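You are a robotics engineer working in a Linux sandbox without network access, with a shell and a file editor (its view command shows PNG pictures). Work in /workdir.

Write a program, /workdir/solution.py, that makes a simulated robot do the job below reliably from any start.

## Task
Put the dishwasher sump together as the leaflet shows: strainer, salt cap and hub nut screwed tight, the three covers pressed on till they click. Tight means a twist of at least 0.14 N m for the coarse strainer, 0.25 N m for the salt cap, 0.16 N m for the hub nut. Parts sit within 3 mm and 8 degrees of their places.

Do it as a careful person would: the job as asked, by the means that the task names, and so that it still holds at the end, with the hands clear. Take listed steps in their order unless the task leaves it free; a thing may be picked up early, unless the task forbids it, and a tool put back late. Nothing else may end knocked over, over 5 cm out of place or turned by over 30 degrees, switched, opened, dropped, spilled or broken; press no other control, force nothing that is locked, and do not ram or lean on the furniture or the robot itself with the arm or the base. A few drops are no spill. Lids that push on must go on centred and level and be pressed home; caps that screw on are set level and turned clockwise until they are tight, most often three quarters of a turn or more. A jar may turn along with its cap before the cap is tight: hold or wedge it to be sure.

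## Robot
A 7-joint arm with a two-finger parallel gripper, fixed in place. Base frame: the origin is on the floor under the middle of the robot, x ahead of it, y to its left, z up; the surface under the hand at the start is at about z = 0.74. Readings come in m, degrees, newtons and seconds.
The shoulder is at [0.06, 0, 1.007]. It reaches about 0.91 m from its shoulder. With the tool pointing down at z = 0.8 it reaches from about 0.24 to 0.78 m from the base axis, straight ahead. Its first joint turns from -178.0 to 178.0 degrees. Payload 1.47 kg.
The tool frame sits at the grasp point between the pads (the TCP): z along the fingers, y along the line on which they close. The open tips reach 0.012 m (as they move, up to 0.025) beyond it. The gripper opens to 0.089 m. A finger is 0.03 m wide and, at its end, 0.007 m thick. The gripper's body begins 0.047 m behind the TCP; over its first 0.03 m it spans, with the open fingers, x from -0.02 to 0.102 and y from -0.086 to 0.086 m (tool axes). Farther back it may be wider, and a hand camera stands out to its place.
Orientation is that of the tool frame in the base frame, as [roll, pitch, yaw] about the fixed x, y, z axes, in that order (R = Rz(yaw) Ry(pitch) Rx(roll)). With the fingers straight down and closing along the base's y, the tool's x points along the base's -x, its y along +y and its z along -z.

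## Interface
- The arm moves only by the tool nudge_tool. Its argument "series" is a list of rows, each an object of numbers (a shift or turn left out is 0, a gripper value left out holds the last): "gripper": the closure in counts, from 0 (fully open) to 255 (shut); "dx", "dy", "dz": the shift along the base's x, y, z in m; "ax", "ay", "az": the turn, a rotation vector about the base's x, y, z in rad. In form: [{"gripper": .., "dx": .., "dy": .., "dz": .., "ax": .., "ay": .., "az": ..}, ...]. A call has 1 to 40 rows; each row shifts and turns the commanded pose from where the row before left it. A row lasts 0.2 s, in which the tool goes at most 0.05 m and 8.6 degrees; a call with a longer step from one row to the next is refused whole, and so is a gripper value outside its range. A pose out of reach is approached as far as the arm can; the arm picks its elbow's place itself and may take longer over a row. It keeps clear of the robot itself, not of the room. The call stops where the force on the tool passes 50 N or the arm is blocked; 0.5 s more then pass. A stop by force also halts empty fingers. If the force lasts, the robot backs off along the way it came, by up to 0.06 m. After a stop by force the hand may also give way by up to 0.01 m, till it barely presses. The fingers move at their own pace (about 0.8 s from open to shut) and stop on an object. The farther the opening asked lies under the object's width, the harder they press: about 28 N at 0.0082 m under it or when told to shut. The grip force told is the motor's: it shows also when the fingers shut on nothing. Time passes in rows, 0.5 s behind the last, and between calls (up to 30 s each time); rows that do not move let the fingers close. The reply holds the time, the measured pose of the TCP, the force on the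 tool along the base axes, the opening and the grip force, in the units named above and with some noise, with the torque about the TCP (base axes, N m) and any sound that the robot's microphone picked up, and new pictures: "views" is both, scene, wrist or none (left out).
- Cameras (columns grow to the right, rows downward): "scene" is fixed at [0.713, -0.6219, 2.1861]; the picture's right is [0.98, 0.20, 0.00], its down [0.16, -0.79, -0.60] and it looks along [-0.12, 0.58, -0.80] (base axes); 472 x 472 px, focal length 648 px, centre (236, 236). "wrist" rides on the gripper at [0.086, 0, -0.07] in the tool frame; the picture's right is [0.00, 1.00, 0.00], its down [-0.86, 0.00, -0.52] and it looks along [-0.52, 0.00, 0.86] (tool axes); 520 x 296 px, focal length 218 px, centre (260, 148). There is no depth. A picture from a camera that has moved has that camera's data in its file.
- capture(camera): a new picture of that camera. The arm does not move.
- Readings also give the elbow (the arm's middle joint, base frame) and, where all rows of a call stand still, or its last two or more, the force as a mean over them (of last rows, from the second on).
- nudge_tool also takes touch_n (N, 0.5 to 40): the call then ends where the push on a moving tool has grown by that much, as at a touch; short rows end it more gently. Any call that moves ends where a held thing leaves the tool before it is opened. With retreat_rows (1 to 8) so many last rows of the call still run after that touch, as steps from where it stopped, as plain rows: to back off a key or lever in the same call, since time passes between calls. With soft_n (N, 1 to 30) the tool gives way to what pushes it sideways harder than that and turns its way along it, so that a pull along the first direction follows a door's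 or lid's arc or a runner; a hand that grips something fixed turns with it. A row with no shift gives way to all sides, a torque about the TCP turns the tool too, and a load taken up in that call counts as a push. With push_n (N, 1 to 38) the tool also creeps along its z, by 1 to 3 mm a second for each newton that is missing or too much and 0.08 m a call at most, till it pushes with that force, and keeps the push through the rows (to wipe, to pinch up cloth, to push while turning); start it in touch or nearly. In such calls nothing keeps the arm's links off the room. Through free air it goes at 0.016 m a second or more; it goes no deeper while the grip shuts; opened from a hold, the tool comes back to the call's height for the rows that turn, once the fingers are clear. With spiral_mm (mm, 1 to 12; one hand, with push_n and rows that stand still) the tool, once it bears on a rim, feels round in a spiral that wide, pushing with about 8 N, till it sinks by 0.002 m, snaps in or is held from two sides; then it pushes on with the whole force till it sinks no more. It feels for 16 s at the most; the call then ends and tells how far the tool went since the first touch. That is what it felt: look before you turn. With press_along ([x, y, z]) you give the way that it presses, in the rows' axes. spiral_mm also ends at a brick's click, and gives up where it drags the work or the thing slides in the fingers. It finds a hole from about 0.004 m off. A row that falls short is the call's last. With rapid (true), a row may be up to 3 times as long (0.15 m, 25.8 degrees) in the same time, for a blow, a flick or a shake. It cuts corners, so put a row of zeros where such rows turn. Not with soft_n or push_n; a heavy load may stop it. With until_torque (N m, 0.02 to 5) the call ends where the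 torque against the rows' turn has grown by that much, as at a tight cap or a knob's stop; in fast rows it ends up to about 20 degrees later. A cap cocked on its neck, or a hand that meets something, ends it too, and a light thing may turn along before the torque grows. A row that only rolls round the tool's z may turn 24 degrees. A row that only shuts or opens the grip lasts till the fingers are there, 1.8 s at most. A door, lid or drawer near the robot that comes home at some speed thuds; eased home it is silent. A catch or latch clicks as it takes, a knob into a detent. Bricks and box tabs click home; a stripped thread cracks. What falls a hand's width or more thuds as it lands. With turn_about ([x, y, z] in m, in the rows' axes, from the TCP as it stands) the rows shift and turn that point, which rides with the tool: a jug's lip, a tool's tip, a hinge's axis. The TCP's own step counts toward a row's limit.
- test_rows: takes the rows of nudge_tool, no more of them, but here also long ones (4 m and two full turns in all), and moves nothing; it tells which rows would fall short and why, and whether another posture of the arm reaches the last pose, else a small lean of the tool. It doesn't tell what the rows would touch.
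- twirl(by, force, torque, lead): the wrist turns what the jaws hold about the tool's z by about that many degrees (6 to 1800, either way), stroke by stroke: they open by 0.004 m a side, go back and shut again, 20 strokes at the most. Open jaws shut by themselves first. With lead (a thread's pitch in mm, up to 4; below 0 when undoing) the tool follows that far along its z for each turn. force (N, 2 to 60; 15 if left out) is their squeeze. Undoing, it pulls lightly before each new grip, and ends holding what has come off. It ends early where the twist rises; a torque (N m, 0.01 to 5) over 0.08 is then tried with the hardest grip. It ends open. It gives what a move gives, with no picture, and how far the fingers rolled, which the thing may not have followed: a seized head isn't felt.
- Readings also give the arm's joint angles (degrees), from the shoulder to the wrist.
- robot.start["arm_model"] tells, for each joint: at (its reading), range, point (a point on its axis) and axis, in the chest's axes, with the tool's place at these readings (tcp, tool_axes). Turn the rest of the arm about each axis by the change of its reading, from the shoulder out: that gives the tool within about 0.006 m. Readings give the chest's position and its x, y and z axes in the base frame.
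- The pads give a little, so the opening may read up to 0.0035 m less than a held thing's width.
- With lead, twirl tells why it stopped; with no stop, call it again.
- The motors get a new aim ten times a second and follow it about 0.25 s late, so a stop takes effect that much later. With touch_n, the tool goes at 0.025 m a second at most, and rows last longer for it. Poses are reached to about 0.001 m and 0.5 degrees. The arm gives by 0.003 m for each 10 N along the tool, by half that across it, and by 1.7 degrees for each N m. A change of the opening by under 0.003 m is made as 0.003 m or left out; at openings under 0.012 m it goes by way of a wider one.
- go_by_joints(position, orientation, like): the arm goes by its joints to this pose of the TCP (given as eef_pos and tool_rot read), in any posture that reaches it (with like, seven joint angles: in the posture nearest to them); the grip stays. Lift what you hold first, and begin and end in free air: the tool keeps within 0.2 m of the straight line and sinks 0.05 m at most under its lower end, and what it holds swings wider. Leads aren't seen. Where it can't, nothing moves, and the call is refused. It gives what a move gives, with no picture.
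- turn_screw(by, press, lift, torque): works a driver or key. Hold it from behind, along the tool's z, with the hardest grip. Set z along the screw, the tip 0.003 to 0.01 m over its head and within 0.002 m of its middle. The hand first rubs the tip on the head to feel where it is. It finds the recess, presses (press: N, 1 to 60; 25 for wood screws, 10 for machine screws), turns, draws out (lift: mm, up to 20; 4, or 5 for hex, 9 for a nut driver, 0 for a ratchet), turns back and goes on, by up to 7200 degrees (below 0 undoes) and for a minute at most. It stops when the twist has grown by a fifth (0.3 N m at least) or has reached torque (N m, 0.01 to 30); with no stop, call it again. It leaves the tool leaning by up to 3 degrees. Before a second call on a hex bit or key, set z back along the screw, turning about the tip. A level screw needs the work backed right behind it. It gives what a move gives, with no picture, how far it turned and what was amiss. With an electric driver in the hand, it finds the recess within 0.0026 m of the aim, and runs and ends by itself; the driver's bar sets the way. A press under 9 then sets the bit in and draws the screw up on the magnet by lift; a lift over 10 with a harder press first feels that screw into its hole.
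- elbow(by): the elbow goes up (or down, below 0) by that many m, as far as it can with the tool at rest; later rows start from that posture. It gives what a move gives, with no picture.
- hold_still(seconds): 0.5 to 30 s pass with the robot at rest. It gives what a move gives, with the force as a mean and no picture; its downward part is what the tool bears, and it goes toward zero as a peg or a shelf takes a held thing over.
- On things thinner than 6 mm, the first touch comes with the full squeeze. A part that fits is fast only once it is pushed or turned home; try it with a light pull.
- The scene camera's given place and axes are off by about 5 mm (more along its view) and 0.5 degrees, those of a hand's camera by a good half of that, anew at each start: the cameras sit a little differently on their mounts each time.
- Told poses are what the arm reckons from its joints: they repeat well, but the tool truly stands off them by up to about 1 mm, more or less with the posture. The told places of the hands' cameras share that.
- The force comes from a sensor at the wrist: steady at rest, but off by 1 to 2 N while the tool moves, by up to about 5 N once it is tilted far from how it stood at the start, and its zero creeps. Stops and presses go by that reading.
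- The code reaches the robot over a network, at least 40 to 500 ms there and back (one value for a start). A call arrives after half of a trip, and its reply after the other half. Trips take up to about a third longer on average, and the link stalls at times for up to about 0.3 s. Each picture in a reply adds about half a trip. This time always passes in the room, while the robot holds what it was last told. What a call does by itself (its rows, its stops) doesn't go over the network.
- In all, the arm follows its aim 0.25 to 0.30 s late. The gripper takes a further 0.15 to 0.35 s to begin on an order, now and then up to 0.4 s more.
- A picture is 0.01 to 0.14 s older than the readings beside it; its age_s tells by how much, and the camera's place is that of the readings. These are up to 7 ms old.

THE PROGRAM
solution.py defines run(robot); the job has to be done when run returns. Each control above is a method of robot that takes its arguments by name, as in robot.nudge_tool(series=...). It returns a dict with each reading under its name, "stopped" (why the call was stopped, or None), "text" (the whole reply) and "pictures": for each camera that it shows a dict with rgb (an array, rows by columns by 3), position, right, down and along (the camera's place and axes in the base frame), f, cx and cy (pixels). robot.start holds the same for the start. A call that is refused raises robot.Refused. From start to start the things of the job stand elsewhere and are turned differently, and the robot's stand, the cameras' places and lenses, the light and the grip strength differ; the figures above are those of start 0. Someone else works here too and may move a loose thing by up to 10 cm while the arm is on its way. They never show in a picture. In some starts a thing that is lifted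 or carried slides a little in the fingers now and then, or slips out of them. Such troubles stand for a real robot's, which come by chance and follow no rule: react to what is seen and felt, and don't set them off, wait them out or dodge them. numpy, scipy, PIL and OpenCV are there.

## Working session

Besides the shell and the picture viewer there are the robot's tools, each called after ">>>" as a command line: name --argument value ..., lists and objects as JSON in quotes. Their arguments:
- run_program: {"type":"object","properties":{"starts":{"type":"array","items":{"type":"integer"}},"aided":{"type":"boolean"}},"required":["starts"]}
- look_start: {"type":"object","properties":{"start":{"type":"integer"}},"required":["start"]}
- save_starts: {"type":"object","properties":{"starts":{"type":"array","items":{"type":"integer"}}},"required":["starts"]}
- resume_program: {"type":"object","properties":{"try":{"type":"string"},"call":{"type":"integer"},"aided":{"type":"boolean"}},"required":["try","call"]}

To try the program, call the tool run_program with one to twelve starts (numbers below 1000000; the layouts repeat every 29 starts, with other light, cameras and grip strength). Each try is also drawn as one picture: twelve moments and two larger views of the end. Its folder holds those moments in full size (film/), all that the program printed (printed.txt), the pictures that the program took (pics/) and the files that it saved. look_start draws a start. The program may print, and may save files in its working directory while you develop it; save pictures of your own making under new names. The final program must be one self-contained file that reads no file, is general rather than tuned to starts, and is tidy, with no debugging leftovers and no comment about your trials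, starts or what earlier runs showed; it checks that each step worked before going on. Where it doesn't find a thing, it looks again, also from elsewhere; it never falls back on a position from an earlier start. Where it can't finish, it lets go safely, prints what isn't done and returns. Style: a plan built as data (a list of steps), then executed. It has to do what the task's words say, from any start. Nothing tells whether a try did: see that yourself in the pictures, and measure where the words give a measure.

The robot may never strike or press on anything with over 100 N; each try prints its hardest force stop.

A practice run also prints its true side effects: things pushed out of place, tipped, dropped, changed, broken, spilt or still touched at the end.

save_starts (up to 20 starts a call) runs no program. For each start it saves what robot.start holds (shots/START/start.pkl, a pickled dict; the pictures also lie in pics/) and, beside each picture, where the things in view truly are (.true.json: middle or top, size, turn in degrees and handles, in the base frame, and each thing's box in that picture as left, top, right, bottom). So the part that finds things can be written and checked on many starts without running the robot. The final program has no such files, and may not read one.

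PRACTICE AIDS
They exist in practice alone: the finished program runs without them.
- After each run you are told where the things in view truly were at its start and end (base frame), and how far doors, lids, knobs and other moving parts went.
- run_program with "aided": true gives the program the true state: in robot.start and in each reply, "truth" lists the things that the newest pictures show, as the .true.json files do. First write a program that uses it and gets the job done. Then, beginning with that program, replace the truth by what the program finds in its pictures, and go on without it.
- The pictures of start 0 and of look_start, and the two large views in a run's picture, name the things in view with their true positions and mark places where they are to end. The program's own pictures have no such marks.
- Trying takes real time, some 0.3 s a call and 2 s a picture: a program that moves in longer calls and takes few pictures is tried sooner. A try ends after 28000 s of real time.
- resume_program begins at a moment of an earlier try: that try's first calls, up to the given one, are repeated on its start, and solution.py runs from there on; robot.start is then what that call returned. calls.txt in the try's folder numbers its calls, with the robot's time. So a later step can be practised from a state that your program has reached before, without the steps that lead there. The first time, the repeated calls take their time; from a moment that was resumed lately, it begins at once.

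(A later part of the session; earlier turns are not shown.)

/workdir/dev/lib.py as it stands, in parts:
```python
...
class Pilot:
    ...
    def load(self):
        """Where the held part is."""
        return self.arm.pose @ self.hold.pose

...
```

```bash
cd /workdir && cat src/h_grips.py src/i_pilot.py
```

```text
# ------------------------------------------------------------------ choosing grips

def hand_balls(opening):
    """Balls (x, y, z, radius) that outline the hand, in the tool frame."""
    tip, half = tip_reach(opening) / MM, opening / 2 / MM
    finger = [(x, half + y, tip + z, 0) for z, thick in ((0, 7), (-6, 8.5), (-14, 10.5), (-28, 12), (-44, 14))
              for y in (0, thick) for x in (-15, -7.5, 0, 7.5, 15)]
    side = np.array(finger + [(0, half + 11, tip - 56, 17), (0, 0.7 * half + 35, -68, 20), (0, 28, -67, 20), (0, 22, -100, 34)])
    middle = [(0, 0, -67, 20), (0, 0, -135, 48), (0, 0, -175, 45), (0, 0, -215, 45), (92, 0, -82, 24), (60, 0, -108, 20), (-45, 0, -105, 27)]
    return np.vstack([side, side * [1, -1, 1, 1], middle]) * MM


def placed(balls, p, R):
    """The balls in each of the frames with origins p and axes R."""
    centres = balls[:, :3] @ np.swapaxes(R, -1, -2) + p[..., None, :]
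    return np.concatenate([centres, np.broadcast_to(balls[:, 3:], centres.shape[:-1] + (1,))], -1)


@dataclass
class Hold:
    """A way to hold a part: its pose in the tool frame, its width there, how poor a way it is, and how far out on a wing."""
    pose: Pose
    width: float
    cost: float = 0.0
    wing: float = 0.0

    @property
    def pitch(self):
        return angle_between(self.pose.axis, -Z)

    def is_straight(self):
        return self.pitch < 3

    def is_handy(self):
        return self.pitch < 50 and not self.wing

    def is_central(self):
        return not self.wing


@dataclass
class Reach:
    """Where the tool is, how far open and at which joint angles, to take a part or let it go."""
    tool: Pose
    opening: float
    cost: float
    angles: np.ndarray = None


def wall_holds(ring):
    """A soft ring stays round only if it is taken by its wall; one that lies aslant, well down over its high side."""
    wall, holds = 9.5 * MM, []
    for side in (1, -1):
        for slant, depth, cost in ((0, -0.8, 0), (10, 0.5, 2), (14, 1.5, 0.5), (18, 1.5, 0), (18, 0.5, 2.5)):
            R = turn(X, side * slant)
            inner_tip = np.array([0, side * wall / 2, tip_reach(wall) - depth * MM])
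            holds.append(Hold(Pose(inner_tip + R @ Y * side * (ring.radius - wall), R @ tool_axes(0)), wall, cost))
    return holds


@cache
def holds_of(part):
    """The ways to hold the part with the fingers closing across its axis, the best first."""
    found = wall_holds(part.shape) if part.soft else []
    for band in part.bands:
        radius, low, high, wing = np.multiply([*band, 0][:4], MM)
        tip, line = tip_reach(2 * radius), np.linspace(low, high, 25)[:, None] * Z + wing * X
        body = hand_balls(2 * radius)
        body = body[body[:, 3] > 0]
        for pitch, depth, aside in grid(span(180, 7.5)[1:], [-4, -1, 1, 2.5, 4, 6, 8, 11, 14], span(12, 4)):
            R = turn(Y, pitch) @ tool_axes(0)
            pose = Pose(np.array([aside * MM, 0, tip - depth * MM]) - R @ line.mean(0), R)
            x, _, z = pose.out(line).T
            pressed = np.clip((tip - z) / (5 * MM), 0, 1) * (z > tip - 30 * MM) * np.clip((14 * MM - abs(x)) / (3 * MM), 0, 1)
            share = min(1.0, pressed.mean() * (high - low) / min(high - low, 18 * MM))
            hx, hy, hz = pose.out(part.shape.hub.hull).T
            in_the_way = ((abs(hy) > radius + 0.4 * MM) & (abs(hx) < 16 * MM) & (hz < tip + 1.2 * MM)).any()
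            if share > 0.3 and not in_the_way and (part.shape.distance(pose.into(body[:, :3])) - body[:, 3]).min() > 5 * MM:
                off_centre = pressed @ x / pressed.sum() / (9 * MM)
                cost = min(abs(pitch), 60) ** 2 / 1200 + abs(pitch) / 60 + 4 * (1 - share) ** 2 + off_centre ** 2
                found.append(Hold(pose, 2 * radius, cost, wing))
    return sorted(found, key=lambda hold: hold.cost)


class Planner:
    """Finds holds with which the arm reaches a part both where it lies and where it is to go."""
    DRAW = 0.065

    def __init__(self, chain, bench):
        self.chain, self.bench = chain, bench
        self.failed = []

    @staticmethod
    def as_it_lies(part, pose, wing=0.0):
        """The part's pose turned about its own axis in all ways that the fingers can take, as (cost, pose).
        Fingers that close askew on the spray arm turn it a little, about where they take it."""
        if part.shape.hub is part.shape:
            return [(0.0, pose @ Pose(np.zeros(3), turn(Z, yaw))) for yaw in span(180, 7.5)[1:]]
        return [(abs(skew) / 20 + max(0, abs(skew) - 10) / 4, pose @ Pose(turn(Z, yaw) @ X * wing, turn(Z, yaw + skew)) @ Pose(-wing * X))
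                for yaw in (0, 180) for skew in span(45, 5)]

    def reach(self, part, hold, rests, lying=None, limit=np.inf):
        """The best Reach for the hold on the part in one of the rests, which are (cost, pose); or None."""
        if not rests:
            return None
        back = hold.pose.inverse()
        cost, R = np.array([cost for cost, _ in rests]), np.array([pose.R for _, pose in rests])
        p, R = np.array([pose.p for _, pose in rests]) + R @ back.p, R @ back.R
        slack, roll = self.chain.slack(p, R[..., 2]), abs(self.chain.roll(p, R))
        cost = cost + (roll / 130) ** 2 + np.clip(1 - slack / 0.015, 0, 1) + np.clip(R[:, 2, 2] + 0.7, 0, 1) * 6
        for tool in self.failed:
            cost += 3 * (np.linalg.norm(p - tool.p, axis=1) < 0.015) * (R[..., 1] @ tool.R[:, 1]) ** 8
        hover = np.minimum(self.chain.slack(p - 0.07 * R[..., 2], R[..., 2]), self.chain.slack(p + 0.06 * Z, R[..., 2]))
        keep = (slack > 0) & (hover > -0.004) & (roll < 145) & (R[:, 2, 2] < -0.35) & (cost < limit)
        if not keep.any():
            return None
        p, R, cost = p[keep], R[keep], cost[keep]
        winged = lying is not None and part.shape.hub is not part.shape
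        found = []
        for spare, extra in ((0.044, 0.0), (0.014, 0.1)) if winged else ((0.014, 0.0), (0.007, 0.7)):
            opening = min(hold.width + spare, Arm.FULL)
            shut, wide = hand_balls(hold.width), hand_balls(opening)
            balls = placed(np.vstack([shut, wide] + [wide - [0, 0, back, 0] for back in (0.015, 0.04)]), p, R)
            surfaces = (self.bench.to_surfaces(balls[..., :3]) - np.where(balls[..., 3] > 0, balls[..., 3] + 4 * MM, 0)).min(1)
            things = (self.bench.to_things(balls[..., :3], part) - balls[..., 3]).min(1)
            if winged:
                things = np.minimum(things, (part.shape.distance(lying.into(balls[:, len(shut):, :3])) - balls[:, len(shut):, 3]).min(1) + 3 * MM)
            total = cost + extra + 2 * np.clip(1 - surfaces / (4 * MM), 0, 1) ** 2 + 3 * np.clip(1 - things / (12 * MM), 0, 1) ** 2
            found += [Reach(Pose(p[k], R[k]), opening, total[k]) for k in np.flatnonzero((surfaces > 0.5 * MM) & (things > MM) & (total < limit))]
        for reach in sorted(found, key=lambda reach: reach.cost)[:8]:
            reach.angles = self.chain.solve(reach.tool)
            if reach.angles is not None and self.bench.room(self.chain.spheres(reach.angles), part) > 0.01:
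                if all(self.chain.solve(near, reach.angles, plain=False) is not None for near in (reach.tool @ Pose(-0.07 * Z), reach.tool.shifted(0.06 * Z))):
                    return reach
        return None

    def transfer(self, part, *wishes):
        """The best way to take the part for the first wish that can be met, as (Hold, Reach); or None.
        A wish is a list of rests to take it to, a bound on the cost, and a test of the hold."""
        pose, takes = self.bench.poses[part], {}
        lies = {wing: self.as_it_lies(part, pose, wing) for wing in {hold.wing for hold in holds_of(part)}}
        for rests, limit, suits in wishes:
            best = None
            for k, hold in enumerate(holds_of(part)):
                if hold.cost >= limit or not suits(hold):
                    continue
                take, tried = takes.get(k, (None, 0))
                if take is None and tried < limit:
                    takes[k] = take, tried = self.reach(part, hold, lies[hold.wing], pose, limit - hold.cost), limit
                give = take and self.reach(part, hold, rests, None, limit - hold.cost - take.cost)
                if give:
                    best, limit = (hold, take), hold.cost + take.cost + give.cost - 0.1
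            if best:
                return best
        return None

    def rake(self, part):
        """The best Reach for a corner of the shut fingertips behind a flat part or a wing, with a free lane to draw it along; or None."""
        bench, shape, pose, lanes = self.bench, part.shape, self.bench.poses[part], []
        winged = shape.hub is not shape
        tops, radius, depth = ([[x, 0, shape.wing[-1]] for x in (0.08, -0.08)], 0.016, 0.007) if winged else ([Z * shape.height], shape.radius, shape.height - 1.5 * MM)
        for top in tops:
            near = pose.out(shape.hull[np.linalg.norm(shape.hull - top, axis=1) < 0.045])
            for yaw in span(180, 10)[1:]:
                lane = Pose(pose.out(top), turn(Z, yaw))
                swept = near - np.linspace(0, self.DRAW + 0.005, 12)[:, None, None] * lane.R[:, 0]
                free = bench.to_surfaces(swept).min() > -2 * MM and bench.to_things(swept, part).min() > 3 * MM and bench.is_on_table(swept).all()
                if free and not (winged and abs(lane.R[:, 0] @ pose.R[:, 0]) > 0.5):
                    lanes.append((3 * (1 - lane.R[:, 0] @ self.chain.outward(lane.p)) + np.ptp(bench.ground(swept)) / 0.012 + (pose.p[2] + 0.03 - lane.p[2]) / 0.005, lane))
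        ways = []
        for lean in (15, 30, 45, 55, 62, 68):
            R = tool_axes(0, lean)
            corner = np.array([radius + depth * np.tan(np.radians(lean)) + 4 * MM, 0, -depth])
            tool = Pose(corner - R @ [-0.015, 0, tip_reach(0.004)], R)
            ways.append(self.reach(part, Hold(tool.inverse(), 0.004), [(cost + lean / 30, lane) for cost, lane in lanes]))
        return min(filter(None, ways), key=lambda reach: reach.cost, default=None)

    def spare_rests(self, part, upright):
        """Rests on a board within easy reach: standing, or lying with the top towards the robot."""
        spots, room = self.bench.free_spots(part)
        order = np.argsort(np.abs(self.chain.radius(spots) - 0.48) / 0.1 - np.minimum(room, 0.05) / 0.02)
        shape, rests = part.shape, []
        for spot in spots[order[:9:4]]:
            if upright:
                turns = [turn(Z, yaw) for yaw in range(0, 360, 15)]
            else:
                turns = [turn(Z, self.chain.bearing(spot) + 180 + yaw) @ turn(Y, tilt) @ turn(Z, roll)
                         for tilt in shape.topples()[:1] for yaw in span(45, 22.5) for roll in (0, 180)]
            poses = [self.bench.settled(shape, Pose(spot - R @ shape.middle, R)) for R in turns]
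            rests += [(drop / 2, pose.shifted(Z * (1 + drop) * MM)) for pose in poses if self.bench.has_room(part, pose) for drop in (0, 5, 10)]
        return rests


# ------------------------------------------------------------------ getting about

class Pilot:
    """Takes the hand, and the part that it holds, clear over the things on the bench."""
    OVER_ALL = TABLE + 0.095

    def __init__(self, arm, bench):
        self.arm, self.chain, self.bench = arm, arm.chain, bench
        self.part = self.hold = None

    @property
    def load(self):
        """Where the held part is."""
        return self.arm.pose @ self.hold.pose

    def outline(self, opening):
        balls = hand_balls(opening)
        if self.part:
            hull = self.hold.pose.out(self.part.shape.hull[::3])
            balls = np.vstack([balls, np.column_stack([hull, 0 * hull[:, 0]])])
        return balls

    def is_clear(self, start, end, outline):
        """Whether the arm stays well over everything as its joints go from start to end."""
        for angles in np.linspace(start, end, 3 + int(np.abs(end - start).max() / 4)):
            tool = self.chain.forward(angles)[0]
            balls = np.vstack([placed(outline, tool.p, tool.R), self.chain.spheres(angles)])
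            if (balls[:, 2] - balls[:, 3]).min() < self.OVER_ALL or self.bench.room(balls, self.part) < 0.025:
                return False
        return True

    def raised(self, pose, height):
        """The pose at no less than this height; the higher, the farther in from the leaflet."""
        if pose.p[2] >= height:
            return pose
        inward = max(0.0, self.chain.radius(pose.p) - np.interp(height, [0.92, 1.04], [0.9, 0.55]))
        return self.chain.within_reach(pose.shifted(Z * (height - pose.p[2]) - inward * self.chain.outward(pose.p)))

    def travel(self, goal, opening=None, like=None):
        """Goes up no higher than it must, across by the joints, and down to the goal, in a posture like the given one."""
        arm, angles = self.arm, self.chain.solve(goal, like, plain=like is None)
        if angles is None:
            raise Setback("that is out of reach")
        if abs(arm.joints[2]) > 55:
            arm.follow([self.raised(arm.aim, 0.98)])
            arm.unwind()
        outline = self.outline(arm.opening)
        for height in np.arange(0.85, 1.15, 0.015):
            start, end = self.raised(arm.aim, height), self.raised(goal, height)
            ends = self.chain.solve(start, arm.joints, plain=False), self.chain.solve(end, angles)
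            if ends[0] is not None and ends[1] is not None and self.is_clear(*ends, outline):
                #DEV trace('travel', goal.p * 1000, 'at', height)
                there = (start is arm.aim or arm.follow([start])) and arm.swing(end, ends[1]) and arm.follow([goal], opening, look=True)
                if not there:
                    raise Setback(f"the arm stopped on its way ({arm.stopped})")
                return
        raise Setback("there is no free way")
```

```bash
cd /workdir && cat src/j_scout.py
```

```text
# ------------------------------------------------------------------ looking

class Scout:
    """Looks for the things and keeps the bench up to date."""
    STATIONS = [(0.2, -0.15), (0.42, -0.15), (0.44, 0.07), (0.24, 0.07), (-0.24, 0.07), (-0.46, 0.07), (-0.44, -0.15), (-0.2, -0.15)]
    PLAIN, SURE, LIKELY = 0.55, 0.42, 0.33

    def __init__(self, arm, bench, pilot):
        self.arm, self.chain, self.bench, self.pilot = arm, arm.chain, bench, pilot
        self.sights, self.doubted = {}, set()

    def over(self, point, distance=0.32):
        return self.arm.gazing(point, distance, self.chain.bearing(point), 31)

    def look_from(self, pose):
        self.pilot.travel(pose, None if self.pilot.part else 0.004)
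        return self.arm.view()

    def find_sump(self):
        """Tries the places that the scene picture suggests, and then all round."""
        arm, bench = self.arm, self.bench
        guesses = plate_guesses(arm.view("scene"), self.chain)
        around = [self.chain.shoulder * [1, 1, 0] + turn(Z, bearing) @ [0.5, 0, TABLE + Sump.PLATE] for bearing in (0, 30, 60, 90, -30, -60, -90)]
        arm.shift(Z * max(0, 1.03 - arm.pose.p[2]), opening=0.004)
        for guess in guesses + around:
            station = self.over(guess)
            angles = self.chain.solve(station)
            if angles is not None and arm.swing(station, angles) and (pose := sump_in(arm.view(), bench.sump, guess)):
                bench.sump_pose, bench.leaflet = pose, pose @ Pose(0.17 * Y)
                return
        raise Stuck("the sump is nowhere to be seen")

    def calibrate(self):
        """Learns the hand camera's colour cast and true seat from the sump."""
        arm, bench, view = self.arm, self.bench, self.arm.view()
        plate = bench.sump_pose.out(grid(span(0.14, 0.01), span(0.095, 0.01), [Sump.PLATE]))
        arm.optics.grey = np.median(view.look_up(view.rgb, view.project(plate))[view.shows(plate)], 0)
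        views, middle = [arm.view()], bench.sump_pose.out([0, -0.01, 0.04])
        for aside in (-115, 0, 115):
            views.append(self.look_from(arm.gazing(middle, 0.26, self.chain.bearing(middle) + aside, 8 if aside else 15, 10)))
            start = Pose(np.array([*bench.sump_pose.p[:2], TABLE]), bench.sump_pose.R)
            bench.sump_pose = fit(views, bench.sump, start, (10, 10, 0.3, 0, 0, 5), reaches=(6, 5, 4, 3, 3, 2, 2, 1.5, 1.5), optics=arm.optics)
        #DEV trace('sump', bench.sump_pose.p * 1000, heading(bench.sump_pose.R[:, 0]), arm.optics.seat.p * 1000)
        return views

    def survey(self, parts):
        """Finds the sump, the boards, the leaflet and the parts."""
        bench = self.bench
        #DEV if RESUME: return
        self.find_sump()
        views = self.calibrate() + self.look_all_over()
        bench.boards, bench.leaflet = boards_in(views, bench.sump_pose), leaflet_in(views, bench.sump_pose)
        if not bench.boards:
            raise Stuck("the boards with the parts are nowhere to be seen")
        table = self.whole_table()
        for part in sorted(parts, key=lambda part: -np.hypot(*part.paint.rich)):
            self.pick_out(part, views, table[~bench.on_plate(table)])

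    def look_all_over(self):
        return [self.look_from(self.over(self.bench.sump_pose.out([x, y, 0]))) for x, y in self.STATIONS]

    def look_about(self, spot, distance=0.3):
        aside = np.cross(Z, self.chain.outward(spot))
        return [self.look_from(self.over(spot + side * aside, distance)) for side in (0.08, -0.08)]

    def whole_table(self):
        return self.bench.sump_pose.out(grid(span(0.68, 0.004), span(0.28, 0.004) + 0.02, [0.0]))

    def pick_out(self, part, views, points):
        """Notes where the views show the part, and tells whether they do."""
        merit, pose = self.bench.locate(part, views, points, 0.004)
        #DEV trace('seen', part.name, merit, pose and pose.p * 1000, pose and pose.tilt)
        if merit > self.SURE:
            self.bench.poses[part], self.sights[part] = pose, facing(views, pose.p, 3)
        return merit > self.SURE

    def is_still_there(self, part, view):
        """Checks the part's pose against a new picture, and refines it. A poor match is not trusted before a second look."""
        old = self.bench.poses[part]
        merit, pose = self.bench.refined(part, [view], old, expected=True)
        #DEV trace('close look', part.name, merit, (pose.p - old.p) * 1000, pose.tilt, old.tilt)
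        if merit < self.LIKELY or np.linalg.norm((pose.out(part.shape.middle) - old.out(part.shape.middle)) * [1, 1, 0.6]) > 4 * MM:
            self.bench.misses.append((part, old.p))
            return False
        if merit < self.PLAIN and part not in self.doubted:
            self.doubted.add(part)
            return False
        if pose.tilt > 1 or old.tilt > 1:
            pose = self.bench.refined(part, [view] * 2 + self.sights.get(part, []), old, expected=True)[1]
        self.bench.poses[part] = pose
        return True

    def seek(self, part):
        """Looks for a part that is not where it was: first near by, then all over the table."""
        old = self.bench.poses.pop(part, None)
        if old is not None:
            spot = np.array([*old.p[:2], TABLE])
            views = [self.arm.view()] + self.look_about(spot)
            self.bench.follow_boards(views)
            if self.pick_out(part, views, spot + flat_grid(0.16, 0.004)):
                return
        if not self.pick_out(part, self.look_about(self.bench.sump_pose.p) + self.look_all_over(), self.whole_table()):
            self.bench.misses.clear()
            raise Setback("it is not to be seen")

    def gauge(self, carried=False):
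        """Measures how the held part sits in the hand, and tells whether it has slid there on the way."""
        pilot, view = self.pilot, self.arm.view()
        shape, tool, load = pilot.part.shape, view.tool, pilot.load
        if shape.hub is not shape:
            load = search([view], shape, [load @ Pose(np.zeros(3), turn(Z, yaw)) for yaw in span(36, 1.5)], np.zeros((1, 3)), 0.5 * MM)[0][1]
        leeway = (0.5, 0.3, 1, 3, 3, 0) if pilot.part.soft else (0.3, 0.3, 1, 0, 1, 3) if carried else (1.5, 0.3, 0.4, 0, 1, 3)
        pose = fit([view], shape, load, leeway, tool.R, reaches=(5, 4, 3, 2, 1.5, 1.5))
        #DEV first = pose
        if carried:
            pads = tool @ Pose(Z * (tip_reach(pilot.hold.width) - 0.008))
            turned = [pads @ Pose(np.zeros(3), turn(Y, pitch)) @ pads.inverse() @ load for pitch in span(30, 5)]
            ways, ends = [(0.0, pose)], [0 * Z, shape.height * Z]
            for sideways, play in ((0, 0.5), (0.012, 3)):
                rough = search([view], shape, turned, grid(span(sideways, MM), [0], span(0.012, MM) + 0.004) @ tool.R.T, 0.5 * MM)
                fits = [fit([view], shape, way, (play, 0.3, 3, 0, 5, 5), tool.R) for _, way in rough[:3]]
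                ways += [(0.08, way) for way in fits if np.linalg.norm(view.project(way.out(ends)) - view.project(pose.out(ends)), axis=1).max() > 2]
            doubts = [doubt + abs((way.out(shape.middle) - load.out(shape.middle)) @ tool.R[:, 0]) / 0.025 + angle_between(way.axis, load.axis) / 125
                      - agreement([view], shape, way) for doubt, way in ways]
            pose = ways[np.argmin(doubts)][1]
        slid = np.linalg.norm(pose.p - load.p) > 3 * MM or angle_between(pose.axis, load.axis) > 8
        #DEV trace('gauge', pilot.part.name, agreement([view], shape, pose), tool.into(pose.p) * 1000 - pilot.hold.pose.p * 1000, np.degrees(rotation_vector((tool.inverse() @ pose).R @ pilot.hold.pose.R.T)), 'other' * (pose is not first), 'SLID' * bool(slid))
        #DEV keep('gauge', name=pilot.part.name, before=pilot.load, after=first, other=pose)
        pilot.hold = replace(pilot.hold, pose=tool.inverse() @ pose)
        return slid

    def clear_view(self):
        """The present view, without what the tower and the loose parts hide of the sump."""
        bench, pilot, view = self.bench, self.pilot, self.arm.view()
        caps = [shape for shape, _ in bench.sump.caps.values()]
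        in_the_way = [(part.shape, pose) for part, pose in bench.poses.items() if part.shape not in caps]
        in_the_way += [(bench.sump.posts[-1][1], bench.seat("tower"))] + ([(pilot.part.shape, pilot.load)] if pilot.part else [])
        for shape, pose in in_the_way:
            if view.camera.into(pose.out(shape.middle))[2] > 0.03:
                view.cover(pose.out(shape.hull))
        return view

    def sight_sump(self):
        """Follows the sump as it creeps over the table, and tells whether the present view bears its place out."""
        bench, view = self.bench, self.clear_view()
        fits = [fit([view], bench.sump, bench.sump_pose, (1.5, 1.5, 0, 0, 0, 0.5), reaches=reaches) for reaches in ((2, 1.5, 1.5), (7, 6, 4, 3, 2, 1.5, 1.5))]
        merit, pose = max(((agreement([view], bench.sump, pose, 0.1), pose) for pose in fits), key=lambda item: item[0])
        #DEV trace('sump now', merit, (pose.p - bench.sump_pose.p) * 1000, wrap(heading(pose.R[:, 0]) - heading(bench.sump_pose.R[:, 0])))
        #DEV keep('sump', before=bench.sump_pose, after=pose)
        if merit > self.SURE:
            bench.move_sump(pose)
        return merit > self.SURE

    def check_sump(self):
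        """Looks at the sump as a whole, and finds it again if it has been moved."""
        bench = self.bench
        for spot in ([0, -0.04, 0], [0.15, -0.04, 0], [-0.15, -0.04, 0]):
            self.pilot.travel(self.over(bench.sump_pose.out(spot), 0.32))
            if self.sight_sump():
                return
            if pose := sump_in(self.arm.view(), bench.sump, bench.sump_pose.p):
                bench.move_sump(Pose(np.array([*pose.p[:2], TABLE]), pose.R))
        if not self.sight_sump():
            raise Setback("the sump is not to be seen")

    def on_seat(self, part, views, felt, poses, rises, leeway):
        """How the part sits, about in one of the poses raised by one of the rises; None if the views do not show it there.
        Unless it was felt to go home, its colour has to show as well."""
        shape = self.bench.showing(part, poses[0])
        _, pose = search(views, shape, poses, rises[:, None] * Z * MM, 0.3 * MM)[0]
        pose = fit(views, shape, pose, leeway)
        #DEV trace('ON SEAT', part.name, self.bench.merit(part, views, pose, True), self.bench.merit(part, views, pose), (pose.p - poses[0].p) * 1000, pose.tilt)
        return pose if np.mean([self.bench.merit(part, views, pose, expected) for expected in (True, felt)]) > self.SURE else None
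```

```bash
cd /workdir && head -c 29000 src/k_job.py
```

```text
# ------------------------------------------------------------------ the job

@dataclass(frozen=True)
class Step:
    """A part for a seat, and how it is fixed there. Heights are of its foot over the plate, in mm: it enters
    the seat, is lowered to where it is set, and ends at rest. A thread has a lead (mm) and a twist (N m)."""
    part: Part
    seat: str
    fixing: str
    entry: float
    set: float
    rest: float
    lead: float = 0
    twist: float = 0


class Hand:
    """Takes parts up and lets them go."""

    def __init__(self, arm, bench, pilot, scout, planner):
        self.arm, self.bench, self.pilot, self.scout, self.planner = arm, bench, pilot, scout, planner
        self.idle = arm.force

    def approach(self, part, reach):
        """Brings the open fingers over the part, and gives the pose in which to close them; None if it has moved."""
        before = self.bench.poses[part]
        ahead = reach.tool.into(before.out(part.shape.hub.hull))[:, 2].min()
        #DEV trace('plan', part.name, 'lean', 180 - reach.tool.tilt, reach.tool.into(before.p) * 1000, reach.cost, reach.opening * 1000)
        self.pilot.travel(reach.tool @ Pose(Z * min(ahead - 0.04, -0.03)), Arm.FULL, reach.angles)
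        if not self.scout.is_still_there(part, self.arm.view()):
            self.planner.failed.append(reach.tool)
            return None
        now = self.bench.poses[part]
        return Pose(now.p, swing(before.axis, now.axis)) @ reach.tool.shifted(-before.p)

    def grip(self, part, choose):
        """Closes the fingers on the part, in the way that choose gives for it as it lies."""
        arm, pilot = self.arm, self.pilot
        if part not in self.bench.poses:
            self.scout.seek(part)
        hold, reach = choose()
        while (tool := self.approach(part, reach)) is None:
            self.scout.seek(part)
            hold, reach = choose()
        arm.follow([Pose(tool.p + tool.axis * tool.into(arm.aim.p)[2], tool.R)], reach.opening)
        self.idle = arm.force
        beyond = 3 * MM if part.soft else 1.5 * MM * (part.shape.thin and hold.pitch < 1)
        if not arm.follow([tool @ Pose(Z * beyond)], step=0.004, touch_n=4):
            if arm.pose.into(tool.p)[2] > 2 * MM:
                self.planner.failed.append(tool)
                raise Setback("the fingers met something")
            arm.shift(-tool.axis * max(0, tip_reach(hold.width) - tip_reach(reach.opening)))
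        arm.fingers(0, look=True)
        #DEV trace('gripped', arm.pose.into(tool.p) * 1000, arm.opening * 1000, hold.width * 1000, arm.grip, arm.force)
        if not arm.holds_something or not -4 * MM < arm.opening - hold.width < 2 * MM:
            self.planner.failed.append(tool)
            raise Setback("the fingers did not close on it")
        off = (arm.pose.into(tool.out(hold.pose.p)) - hold.pose.p) * [not part.soft, 0, 1]
        pilot.part, pilot.hold = part, replace(hold, pose=hold.pose.shifted(off))
        del self.bench.poses[part]
        if hold.is_central():
            self.scout.gauge()

    def prise(self, ring):
        """Gets a slanting fingertip under a ring that fits round its peg, and tips the ring over the peg, the way that it has begun to go."""
        arm, radius, R = self.arm, ring.shape.radius, turn(X, -45) @ tool_axes(0)
        edge, off = np.array([0, 0.012, tip_reach(0.024)]), self.bench.off_peg(self.bench.poses[ring]) / (2 * MM)
        holds = [Hold(Pose(edge - R @ [0, -radius - 3 * MM, -1.8 * MM], R), 0.010)]
        holds.append(Hold(Pose(np.zeros(3), turn(Z, 180)) @ holds[0].pose, 0.010))
        lies = [(off @ off - np.linalg.norm(off) * off @ pose.R[:, 1], pose) for _, pose in self.planner.as_it_lies(ring, self.bench.poses[ring])]
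        reach = min(filter(None, (self.planner.reach(ring, hold, lies) for hold in holds)), key=lambda way: way.cost, default=None)
        if reach is None:
            raise Setback("there is no way to get under it")
        if tool := self.approach(ring, reach):
            self.planner.failed.append(reach.tool)
            inward = unit(tool.axis * [1, 1, 0])
            path = [tool.shifted((across * inward + up * Z) * MM) for across, up in ((0, 0), (7, 0), (8, 3.3), (9.5, 6.3), (17, 6.8), (-2, 7.5))]
            arm.fingers(0.024)
            arm.follow([tool @ Pose(-0.01 * Z)])
            arm.follow(path, step=0.002, touch_n=12)
            self.withdraw()

    def rake(self, part):
        """Sets a corner of the shut fingertips down behind a flat part or a wing, and draws it to where it may be gripped."""
        arm, reach = self.arm, self.planner.rake(part)
        if tool := reach and self.approach(part, reach):
            self.planner.failed.append(reach.tool)
            arm.fingers(0.004)
            arm.follow([tool.shifted(0.015 * Z)], step=0.02)
            if not arm.shift(-0.018 * Z, step=0.002, touch_n=3):
                arm.shift(MM * Z)
            arm.shift(-Planner.DRAW * unit(tool.axis * [1, 1, 0]), step=0.004, touch_n=6)
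            arm.shift(0.025 * Z, step=0.01)

    def comes_up(self, rise):
        """Lifts the held part gently, and tells whether it came free. What weighs more than a part is put back."""
        arm, start = self.arm, self.arm.aim
        for _ in range(3):
            up = arm.follow([start.shifted(rise * Z)], step=0.004, touch_n=10)
            heavy = self.idle[2] - arm.force[2] > 3
            if up or heavy or not arm.holds_something:
                break
        #DEV trace('lifted', up, arm.force - self.idle)
        if not arm.holds_something:
            self.planner.failed.append(start)
            raise Setback("it slipped out of the fingers")
        if heavy or not up:
            arm.follow([start], step=0.004, touch_n=20)
        return up and not heavy

    def lift(self):
        if not self.comes_up(0.016):
            self.planner.failed.append(self.arm.aim)
            self.let_go(min(Arm.FULL, self.arm.opening + 0.014))
            raise Setback("it did not come up")

    def let_go(self, opening):
        pilot = self.pilot
        if pilot.part:
            self.bench.poses[pilot.part], self.scout.sights[pilot.part] = pilot.load, []
            pilot.part = pilot.hold = None
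        self.arm.fingers(opening)

    def withdraw(self):
        """Draws the fingers back along themselves, opens them wide and looks."""
        arm = self.arm
        arm.follow([arm.chain.within_reach(arm.aim @ Pose(-0.03 * Z))], step=0.015)
        arm.follow([arm.chain.within_reach(arm.aim @ Pose(-0.025 * Z))], Arm.FULL, look=True)

    def spare_place(self):
        """The Reach for putting the held part down within easy reach, or None."""
        planner, part, hold = self.planner, self.pilot.part, self.pilot.hold
        return planner.reach(part, hold, planner.spare_rests(part, True)) or planner.reach(part, hold, planner.spare_rests(part, False))

    def set_aside(self):
        arm, pilot, reach = self.arm, self.pilot, self.spare_place()
        if reach is None:
            raise Setback("there is no place to put it down")
        pilot.travel(reach.tool.shifted(0.025 * Z), like=reach.angles)
        arm.shift(-0.034 * Z, step=0.002, touch_n=4)
        self.let_go(reach.opening)
        self.withdraw()

    def bear_down(self, most, done):
        """Presses straight down, harder and harder, eases off again, and tells whether that got it done."""
        arm, top, idle = self.arm, self.arm.pose.p[2], self.arm.force
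        for _ in range(14):
            push = arm.force - idle
            if done() or push[2] > most or self.pilot.part and top - arm.pose.p[2] > 6 * MM:
                break
            arm.shift((0.25 * push * [1, 1, 0] - 2.5 * Z) * MM)
            #DEV trace('push', (arm.pose.p[2] - top) * 1000, arm.force, arm.sounds)
        success = done()
        arm.follow([arm.pose])
        return success


class Fitter:
    """Carries out the steps."""
    TRIES = 8

    def __init__(self, robot):
        self.arm, self.bench = Arm(robot), Bench(Sump())
        self.pilot, self.planner = Pilot(self.arm, self.bench), Planner(self.arm.chain, self.bench)
        self.scout = Scout(self.arm, self.bench, self.pilot)
        self.hand = Hand(self.arm, self.bench, self.pilot, self.scout, self.planner)
        self.fast = False

    def rests(self, step):
        home = self.bench.seat(step.seat).shifted(Z * step.set * MM)
        yaws = span(180, 7.5)[1:] if step.part.shape.hub is step.part.shape else (0, 180)
        higher = (0, 3, 6) if step.part.soft or step.fixing == "lay" and step.entry > step.set + 10 else (0,)
        return [(more / 3, home @ Pose(Z * more * MM, turn(Z, yaw))) for yaw in yaws for more in higher]

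    def height(self, step, pose):
        return self.bench.seat(step.seat).into(pose.p)[2] / MM

    def is_over_seat(self, step, pose, within):
        return pose is not None and np.linalg.norm(self.bench.seat(step.seat).into(pose.p)[:2]) < within * MM

    def sits(self, step, pose, highest):
        """Whether the pose is level on the seat and not over this height, with any wings along the plate."""
        shape = step.part.shape
        level = pose.tilt < 7 or isinstance(shape, Ball)
        in_line = shape.hub is shape or abs(angle_between(pose.R[:, 0], self.bench.sump_pose.R[:, 1]) - 90) < 5
        return self.is_over_seat(step, pose, 3) and level and in_line and step.rest - 4 < self.height(step, pose) < highest + 3

    def is_set(self, step):
        pose = self.bench.poses.get(step.part)
        if pose and step.part.soft:
            return pose.tilt < 30 and self.is_over_seat(step, pose, 6)
        return pose is not None and self.sits(step, pose, step.rest if step.fixing == "lay" else step.set)

    def choose(self, step):
        """A grip with which to set the part in and fasten it; else one with which to stand it or lay it within easy reach."""
        planner, part, rests = self.planner, step.part, self.rests(step)
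        for _ in range(4):
            if part.soft and self.bench.is_round_peg(self.bench.poses[part]):
                self.hand.prise(part)
            elif way := planner.transfer(part, (rests, 3 if step.lead else 0, Hold.is_straight), (rests, 9, Hold.is_handy), (planner.spare_rests(part, True), np.inf, bool),
                                         (rests, np.inf, Hold.is_central), (planner.spare_rests(part, False), np.inf, bool)):
                return way
            elif part.shape.height < 0.02:
                self.hand.rake(part)
            self.scout.seek(part)
        raise Setback("there is no way to take it")

    def choose_straight(self, step):
        part = step.part
        way = self.planner.transfer(part, (self.planner.as_it_lies(part, self.bench.poses[part]), np.inf, Hold.is_straight))
        if way is None or not self.is_set(step):
            raise Setback("it cannot be taken from above")
        return way

    def fetch(self, step):
        """Gets the part into the hand in such a way that it can be set in, and gives that Reach."""
        for _ in range(5):
            if not self.pilot.part:
                self.hand.grip(step.part, lambda: self.choose(step))
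                self.hand.lift()
            reach = self.pilot.hold.is_central() and self.planner.reach(step.part, self.pilot.hold, self.rests(step))
            if reach and (self.pilot.hold.is_handy() or not self.hand.spare_place()):
                return reach
            self.hand.set_aside()
            self.scout.seek(step.part)
        raise Setback("it cannot be taken the right way")

    def line_up(self, step):
        """Brings the part over its seat by eye, and gives the height at which to let it go and the opening for that."""
        for _ in range(4):
            reach = self.fetch(step)
            home = reach.tool @ self.pilot.hold.pose
            low, planned = self.height(step, home), self.bench.seat(step.seat).p
            self.pilot.travel(reach.tool.shifted(Z * (step.entry + 16 - low) * MM), like=reach.angles)
            slid = self.scout.gauge(carried=True)
            if not self.scout.sight_sump():
                self.scout.check_sump()
            elif not slid and np.linalg.norm(self.bench.seat(step.seat).p - planned) < 5 * MM:
                break
        else:
            raise Setback("it cannot be lined up with its seat")
        over = Pose(self.bench.seat(step.seat).p + Z * (step.entry + 4) * MM, home.R)
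        self.arm.follow([over @ self.pilot.hold.pose.inverse()], step=0.005)
        self.hand.idle = self.arm.force
        #DEV keep('over', name=step.part.name, seat=over.p, load=self.pilot.load)
        return low, reach.opening

    def set_in(self, step, low):
        """Lowers the part by touch, and feels round for the way in where it meets a rim."""
        arm, pilot = self.arm, self.pilot
        for attempt in range(3):
            arm.shift(Z * (low - 4 * (step.fixing != "lay") - self.height(step, pilot.load)) * MM, step=0.002, touch_n=4)
            height = self.height(step, pilot.load)
            #DEV trace('down', step.part.name, height, (pilot.load.p - self.bench.seat(step.seat).p)[:2] * 1000, arm.force)
            if not arm.holds_something:
                raise Setback("it slipped out of the fingers")
            if height < low + (6.5 if attempt else 2.5):
                return
            if attempt == 2 or not self.is_over_seat(step, pilot.load, 4):
                break
            arm.send([{}] * 5, arm.aim, push_n=8, spiral_mm=3, press_along=[0, 0, -1])
        self.take_off(step, "it does not go onto its seat")

    def take_off(self, step, why):
        """Lifts the part off for another try, unless its seat turns out to hold it."""
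        if self.hand.comes_up(max(step.entry + 6 - self.height(step, self.pilot.load), 10) * MM):
            raise Setback(why)

    def slip_on(self, step, low):
        """Hooks the ring's far side over the neck, draws it snug against that, and brings the near side down."""
        load, hold, inner = self.pilot.load, self.pilot.hold, step.part.shape.profile[0, 0]
        near = unit((self.arm.pose.out(Z * tip_reach(hold.width)) - load.p) * [1, 1, 0])
        path = []
        for out, near_side, far_side in ((-6, low + 14, 18), (-6, low + 3, 7), (2, low + 3, 7), (2.5, low, 10)):
            R = spin(np.cross(near, Z) * np.arcsin((near_side - far_side) * MM / (2 * inner)))
            foot = self.bench.seat(step.seat).p + (out * near + near_side * Z) * MM + inner * (near - R @ near)
            path.append(Pose(foot, R @ load.R) @ hold.pose.inverse())
        self.arm.follow(path, step=0.002, touch_n=8)
        #DEV trace('slipped on', self.height(step, self.pilot.load), self.arm.force, self.arm.opening * 1000)

    def touch_top(self, step, gap, height, rests, leans=(0,)):
        """Sets the fingertips down, this far apart, on what should be at this height over the part's foot; their corners, if they lean."""
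        for lean in leans:
            R = turn(Y, lean) @ tool_axes(0)
            tips = np.array([0.015 * np.sign(lean), 0, tip_reach(gap)])
            if reach := self.planner.reach(step.part, Hold(Pose(tips - height * R[:, 2], R), gap), rests):
                self.planner.failed.append(reach.tool)
                self.pilot.travel(reach.tool.shifted(0.028 * Z), gap, reach.angles)
                self.arm.shift(-0.031 * Z, step=0.002, touch_n=4)
                return
        raise Setback("there is no way to press it")

    def clicked(self):
        return any("snap" in sound or "click" in sound for sound in self.arm.sounds)

    def lay(self, step, opening):
        self.hand.let_go(opening)

    def smooth(self, step, opening):
        """Lets the ring fall over its neck, wipes off what stays on the rim, and runs the fingertips down beside the neck till they feel it lie flat."""
        arm, ring, beside = self.arm, step.part, 0.046
        if self.pilot.part:
            self.hand.let_go(opening)
            self.hand.withdraw()
        known = self.bench.poses[ring]
        level = Pose(self.bench.seat(step.seat).p, swing(known.axis, Z) @ known.R)
        self.touch_top(step, 0.036, (step.entry + 1) * MM, [(8 * (1 - abs(pose.R[:, 1] @ level.R[:, 1])), pose) for _, pose in self.planner.as_it_lies(ring, level)])
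        #DEV trace('on the rim', self.height(step, arm.pose @ Pose(Z * tip_reach(0.036))), arm.force)
        arm.follow([arm.pose.shifted(-MM * Z)], beside)

        def gap():
            return self.height(step, arm.pose @ Pose(Z * (tip_reach(beside) + ring.shape.height))) - step.rest

        arm.shift(-(gap() + 5) * MM * Z, step=0.002, touch_n=4)
        self.fast = self.hand.bear_down(16, lambda: gap() < 1.5) and gap() > -2.5
        #DEV trace('smoothed', gap(), self.fast)

    def press(self, step, opening):
        """Presses the cover on: in the grip if it is held straight, else with the shut fingertips."""
        if self.pilot.part and self.pilot.hold.pitch < 10:
            self.hand.bear_down(24, self.clicked)
        self.hand.let_go(opening)
        if not self.clicked():
            self.hand.withdraw()
            rests = self.planner.as_it_lies(step.part, self.bench.seat(step.seat).shifted(Z * step.rest * MM))
            self.touch_top(step, 0.004, step.part.shape.height, rests, leans=(0, 10, -10, 20, -20, 35, -35))
            self.hand.bear_down(32, self.clicked)
        self.fast = self.clicked()

    def screw(self, step, opening):
        """Turns the part clockwise till it is tight."""
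        arm, pilot = self.arm, self.pilot
        if pilot.part and not pilot.hold.is_straight():
            self.hand.let_go(opening)
            self.hand.withdraw()
        if not pilot.part:
            self.hand.grip(step.part, lambda: self.choose_straight(step))
        for _ in range(5):
            before = arm.pose.p[2]
            arm.twirl(by=720, force=20, torque=step.twist + 0.13, lead=step.lead)
            #DEV trace('twirled', self.height(step, pilot.load), arm.force)
            if arm.stopped:
                break
            if before - arm.pose.p[2] < 0.6 * step.lead * MM and self.height(step, pilot.load) > step.set - step.lead:
                arm.fingers(0)
                self.take_off(step, "the thread does not take")
        self.fast = "torque asked" in (arm.stopped or "")
        self.hand.let_go(opening)

    def sittings(self, step):
        """How the part may sit on its seat: poses, rises of them in mm, and the leeway. A ring that was not felt to lie flat may hang on the neck."""
        seat, known, shape = self.bench.seat(step.seat), self.bench.poses[step.part], step.part.shape
        level = Pose(seat.p, swing(known.axis, Z) @ known.R)
        if step.part.soft:
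            hanging = [seat @ Pose(np.zeros(3), turn(Z, yaw)) @ Pose(np.array([0, -1.5, 8.5]) * MM, turn(X, 21)) for yaw in range(0, 360, 20)]
            return [level] if self.fast else hanging, np.zeros(1), (1.5, 1.5, 0.3, 1.5, 1.5, 0)
        poses = [level @ Pose(np.zeros(3), turn(Z, yaw)) for yaw in ((0,) if shape.hub is shape else span(90, 4))]
        return poses, np.arange(step.rest - 2, step.entry + 3, 0.5), (1, 1, 1, 4, 4, 5)

    def inspect(self, step):
        """Looks how the part sits on its seat, from further sides if need be; and where it is, if it is not there."""
        scout, part = self.scout, step.part
        if not scout.sight_sump():
            scout.check_sump()
        pose = scout.on_seat(part, [self.arm.view()], self.fast, *self.sittings(step))
        if not (pose and self.sits(step, pose, step.rest)):
            scout.sights[part] = scout.look_about(self.bench.seat(step.seat).p + Z * step.rest * MM, 0.2)
            pose = scout.on_seat(part, scout.sights[part], self.fast, *self.sittings(step))
        if pose:
            self.bench.poses[part] = pose
        else:
            scout.seek(part)

    def confirm(self, step):
        """Checks that the part has ended where it belongs, and that it is fast."""
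        self.hand.withdraw()
        self.inspect(step)
        part, pose = step.part, self.bench.poses[step.part]
        if not self.sits(step, pose, step.rest):
            raise Setback("it is not home")
        if not self.fast and step.fixing != "lay":
            raise Setback("it is not fast")
        self.bench.poses[part] = Pose(self.bench.seat(step.seat).p + Z * step.rest * MM, swing(pose.axis, Z) @ pose.R)
        if step.fixing in ("press", "screw"):
            self.bench.sump.caps[step.seat] = part.shape, self.bench.sump.seat(step.seat) + Z * step.rest * MM

    def recover(self, step):
        """After a setback: unless the part is still held, backs the hand out and looks where the part is."""
        arm = self.arm
        if not (self.pilot.part and arm.holds_something):
            self.hand.let_go(min(Arm.FULL, arm.opening + 0.014))
            self.hand.withdraw()
            if self.is_over_seat(step, self.bench.poses.get(step.part), 10):
                self.inspect(step)
            else:
                self.scout.seek(step.part)

    def carry_out(self, step):
        self.arm.sounds.clear()
        for attempt in range(self.TRIES):
            try:
                if attempt:
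                    self.recover(step)
                self.fast, opening = False, Arm.FULL
                if not self.is_set(step):
                    low, opening = self.line_up(step)
                    (self.slip_on if step.part.soft else self.set_in)(step, low)
                getattr(self, step.fixing)(step, opening)
                return self.confirm(step)
            except Setback as trouble:
                print(f"{step.part.name}: {trouble}")
                #DEV trace('SETBACK', step.part.name, trouble)
        raise Stuck(f"the {step.part.name} could not be fitted")

    def stand_clear(self):
        """Puts down what the hand still holds, and takes the hand up and away."""
        arm = self.arm
        if self.pilot.part and arm.holds_something:
            try:
                self.hand.set_aside()
            except Setback:
                arm.shift(-0.2 * Z, step=0.004, touch_n=4)
        self.hand.let_go(Arm.FULL)
        arm.follow([self.pilot.raised(arm.aim, 1.02)], touch_n=10)


PLAN = [
    Step(IMPELLER, "pump", "lay", entry=21, set=1, rest=0),
    Step(FLOAT, "float", "lay", entry=30, set=1, rest=0),
    Step(BALL, "valve", "lay", entry=8, set=3, rest=0),
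    Step(PUMP_COVER, "pump", "press", entry=24, set=1.5, rest=0),
    Step(DOME, "float", "press", entry=30, set=1.5, rest=0),
    Step(VALVE_CAP, "valve", "press", entry=20, set=1.5, rest=0),
    Step(SEAL, "salt", "smooth", entry=15.2, set=16, rest=0),
    Step(MESH, "filter", "lay", entry=13, set=1, rest=0),
    Step(SALT_CAP, "salt", "screw", entry=15.2, set=11.3, rest=4, lead=2, twist=0.25),
    Step(STRAINER, "filter", "screw", entry=38, set=5, rest=1, lead=4, twist=0.14),
    Step(BEARING, "tower", "lay", entry=104, set=64.5, rest=63.5),
    Step(SPRAY_ARM, "tower", "lay", entry=104, set=69.5, rest=68.5),
    Step(WASHER, "tower", "lay", entry=104, set=88.5, rest=86.5),
    Step(NUT, "tower", "screw", entry=104, set=102, rest=91, lead=2, twist=0.16),
]


def run(robot):
    fitter, todo = Fitter(robot), list(PLAN)
    try:
        #DEV todo = todo[resume(fitter) or 0:]
        fitter.scout.survey([step.part for step in PLAN])
        while todo:
            #DEV checkpoint(fitter, PLAN.index(todo[0]))
            fitter.carry_out(todo[0])
            todo.pop(0)
    except (Setback, Stuck) as trouble:
        print(f"Stopped, as {trouble}. Not done: {', '.join(step.part.name for step in todo)}.")
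        #DEV trace('STUCK', trouble)
    fitter.stand_clear()
```

```bash
cd /workdir && tail -c +29001 src/k_job.py
```

```text
(no output)
```

```bash
cd /workdir && cat /tmp/ik.py; cat dev/rp.py dev/off.py dev/ed.py dev/exp.py dev/lg.sh dev/rec.py
```

```text
import sys;sys.path.insert(0,'/workdir/dev')
from off import *
import types
old=types.ModuleType('old'); sys.modules['old']=old; exec(open('/workdir/runs/042_start107/solution.py').read(),old.__dict__)
f=at('042_start107',3); new=f.arm.chain; oc=old.Chain(f.L[0][2]); rng=np.random.default_rng(1); S=[]
while len(S)<600:
    r,b=rng.uniform(.3,.88),rng.uniform(-10,90); p=new.shoulder*[1,1,0]+turn(Z,b)@[r,0,rng.uniform(.78,.9)]
    R=turn(Z,b+rng.uniform(-180,180))@turn(Y,-rng.uniform(0,69))@tool_axes(rng.uniform(-180,180))
    if new.slack(p,R[:,2])>0 and abs(new.roll(p,R))<145: S.append((Pose(p,R),r))
def cls(a): return 'none' if a is None else 'odd' if abs(a[2])>45 or abs(a[4])>135 else 'ok'
import collections; C=collections.Counter(); ex=[]
for P,r in S:
    a,b=oc.solve(old.Pose(P.p,P.R)),new.solve(P); C[cls(a),cls(b)]+=1
    if cls(b)!='ok': ex.append((cls(a),round(r,2),round(180-P.tilt),round(float(P.axis@new.outward(P.p)),2),round(float(new.roll(P.p,P.R))),b if b is None else b.round()))
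print(C)
for e in ex[:14]: print(*e)
"""replay(run,n): runs that try's own solution on its logged replies up to (not into) call n+1; gives (module, fitter, frames)"""
import pickle,sys,types,os,numpy as np
np.set_printoptions(suppress=True,precision=2,linewidth=160)
class Halt(BaseException): pass
def replay(run,n):
    L=pickle.load(open(f'/workdir/runs/{run}/log.pkl','rb'))
    m=types.ModuleType('sol'); sys.modules['sol']=m; exec(compile(open(f'/workdir/runs/{run}/solution.py').read(),'sol','exec'),m.__dict__)
    class R:
        start=L[0][2]; k=0
        class Refused(Exception): pass
        def __getattr__(s,name):
            def g(**kw):
                if s.k>=n: raise Halt
                if L[s.k+1][0]!=name:
                    if name=='go_by_joints': raise s.Refused
                    raise RuntimeError((s.k,name,L[s.k+1][0]))
                s.k+=1; return L[s.k][2]
            return g
    os.chdir('/tmp')
    try: m._run(m._Rec(R()))
    except Halt:
        tb=sys.exc_info()[2]; F={}
        while tb: F[tb.tb_frame.f_code.co_name]=tb.tb_frame.f_locals; tb=tb.tb_next
        return m,next(v for d in F.values() for v in d.values() if isinstance(v,m.Fitter)),F
"""offline fitter at a checkpoint: f=at(run,step)"""
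import sys;sys.path.insert(0,'/workdir/dev')
from t1 import *
import lib,base64
def at(run,k):
    L=pickle.load(open(f'/workdir/runs/{run}/log.pkl','rb')); K=pickle.load(open(f'/workdir/runs/{run}/kept.pkl','rb'))
    n,_,d=[x for x in K if x[1]=='state' and x[2]['k']==k][0]
    class R: start=d['start']
    f=Fitter(R); d=dict(d); d.pop('start'); lib.RESUME=base64.b64encode(pickle.dumps(d)); lib.resume(f); lib.RESUME=None
    f.L,f.K,f.n=L,K,n
    return f
BY={p.name:p for p in PARTS}
def sub(path,*pairs):
    path='/workdir/src/'+path+'.py'; s=open(path).read()
    for a,b in zip(pairs[::2],pairs[1::2]):
        assert s.count(a)==1,(path,a,s.count(a))
        s=s.replace(a,b)
    open(path,'w').write(s)
def between(path,a,b,new):
    path='/workdir/src/'+path+'.py'; s=open(path).read()
    assert s.count(a)==1,(path,a,s.count(a))
    i=s.index(a); j=s.index(b,i) if b else len(s)
    open(path,'w').write(s[:i]+new+s[j:])
"""python dev/exp.py run step file: solution.py that resumes that run at that step and calls trial(fitter) from the file"""
import sys,os,subprocess
out=subprocess.run(['python','/workdir/dev/resume.py',sys.argv[1],sys.argv[2]],capture_output=True,text=True); print(out.stdout,out.stderr)
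open('/tmp/hook.py','w').write('''
def _truth(name):
    for t in _REC[0].log[-1][2].get('truth',[]):
        if t['name'].endswith(name): return np.array(t['centre'])*1000,t['yaw'],t['tilt'],np.array(t['foot_top_z'])*1000
def _say(f,txt,name):
    a=f.arm; trace(txt,'tcp',a.pose.p*1000,'w',a.opening*1000,'grip',a.grip,'F',a.force,'|',*(_truth(name) or ()))
def run(robot):
    f=Fitter(robot); resume(f); trial(f)
''')
os.system(f'python /workdir/dev/build.py /tmp/res.py /tmp/hook.py {sys.argv[3]} dev/rec.py')
#!/bin/bash
# dev/lg.sh run fromstep tostep [maxlines]
awk -v a=$2 -v b=$3 '/======== STEP/{k=$4; s=1} (s&&k>=a&&k<=b)||(!s&&a<0)' /workdir/runs/$1/log.txt | grep -v "travel" | sed -e 's/the force on the tool changed by as much as was ask.*/TOUCH/' -e 's/nudge_tool//' -e 's/  */ /g' -e 's/\[ /[/g' -e 's/ \]/]/g' | cut -c1-190 | head -${4:-80}

import pickle as _pk, time as _tm, traceback as _tb
class _Rec:
    def __init__(s,r): s._r=r; s.start=r.start; s.Refused=r.Refused; s.log=[('start',{},r.start)]; s.tag=''; s.kept=[]; _REC[0]=s
    def __getattr__(s,n):
        f=getattr(s._r,n)
        def g(**k):
            try: o=f(**k)
            except s.Refused as e:
                trace('   REFUSED',n,e); raise
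            o['tag']=s.tag; s.log.append((n,k,o))
            known=('clock','eef_pos','tool_rot','contact_force','ft_torque','gripper_width','grasp_force','joint','elbow','chest','mean force','stopped in row','stops so far')
            extra=[l for l in o['text'].splitlines() if not l.startswith(known) and 'picture' not in l]
            opts={a:b for a,b in k.items() if a not in('series','position','orientation','like','views','press_along')}
            if 'eef_pos' in o and (extra or o['stopped'] or 'push_n' in opts):
                trace('   ',n,opts,'->',np.array(o['eef_pos'])*1000,'F',o.get('mean force',o['contact_force']),'Tz',o['ft_torque'][2],'w',o['gripper_width']*1000,o['grasp_force'],extra,(o['stopped'] or '')[:70].replace('stopped in ','').replace('the force on the tool changed by as much as was asked','TOUCH'))
            return o
        return g
_run=run
def run(robot):
    robot=_Rec(robot); t0=_tm.time(); c0=_tm.process_time()
    try: _run(robot)
    except Exception: trace(_tb.format_exc()); raise
    finally:
        trace('wall',_tm.time()-t0,'cpu',_tm.process_time()-c0,'MB',__import__('resource').getrusage(0).ru_maxrss/1024,'pics',sum('wrist' in o.get('pictures',{}) for _,_,o in robot.log))
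        open('log.txt','w').write('\n'.join(_LINES)+'\n'); _pk.dump(robot.log,open('log.pkl','wb')); _pk.dump(robot.kept,open('kept.pkl','wb'))
```

```bash
cd /workdir && cat > /tmp/j.py <<'E'
import pickle,glob,numpy as np
np.set_printoptions(suppress=True,precision=0,linewidth=160)
A=[]
for r in sorted(glob.glob('/workdir/runs/04[012]_*')):
    try: L=pickle.load(open(r+'/log.pkl','rb'))
    except Exception: continue
    for i,(n,k,o) in enumerate(L):
        if n=='go_by_joints': 
            a=np.array(k['like']); A.append(a)
            if abs(a[2])>40 or abs(a[4])>120: print(r[-12:],i,a,np.array(o['joint angles']))
A=np.array(A); print(len(A),np.percentile(abs(A),[50,90,99,100],axis=0))
E
python /tmp/j.py
```

```text
638 [[ 29.  20.   0. 109.   0.  46.   1.]
 [ 70.  49.   2. 147.   8.  70.  44.]
 [ 87.  58.   7. 165.  55.  89. 122.]
 [ 97.  63.  18. 171. 117. 103. 123.]]
```

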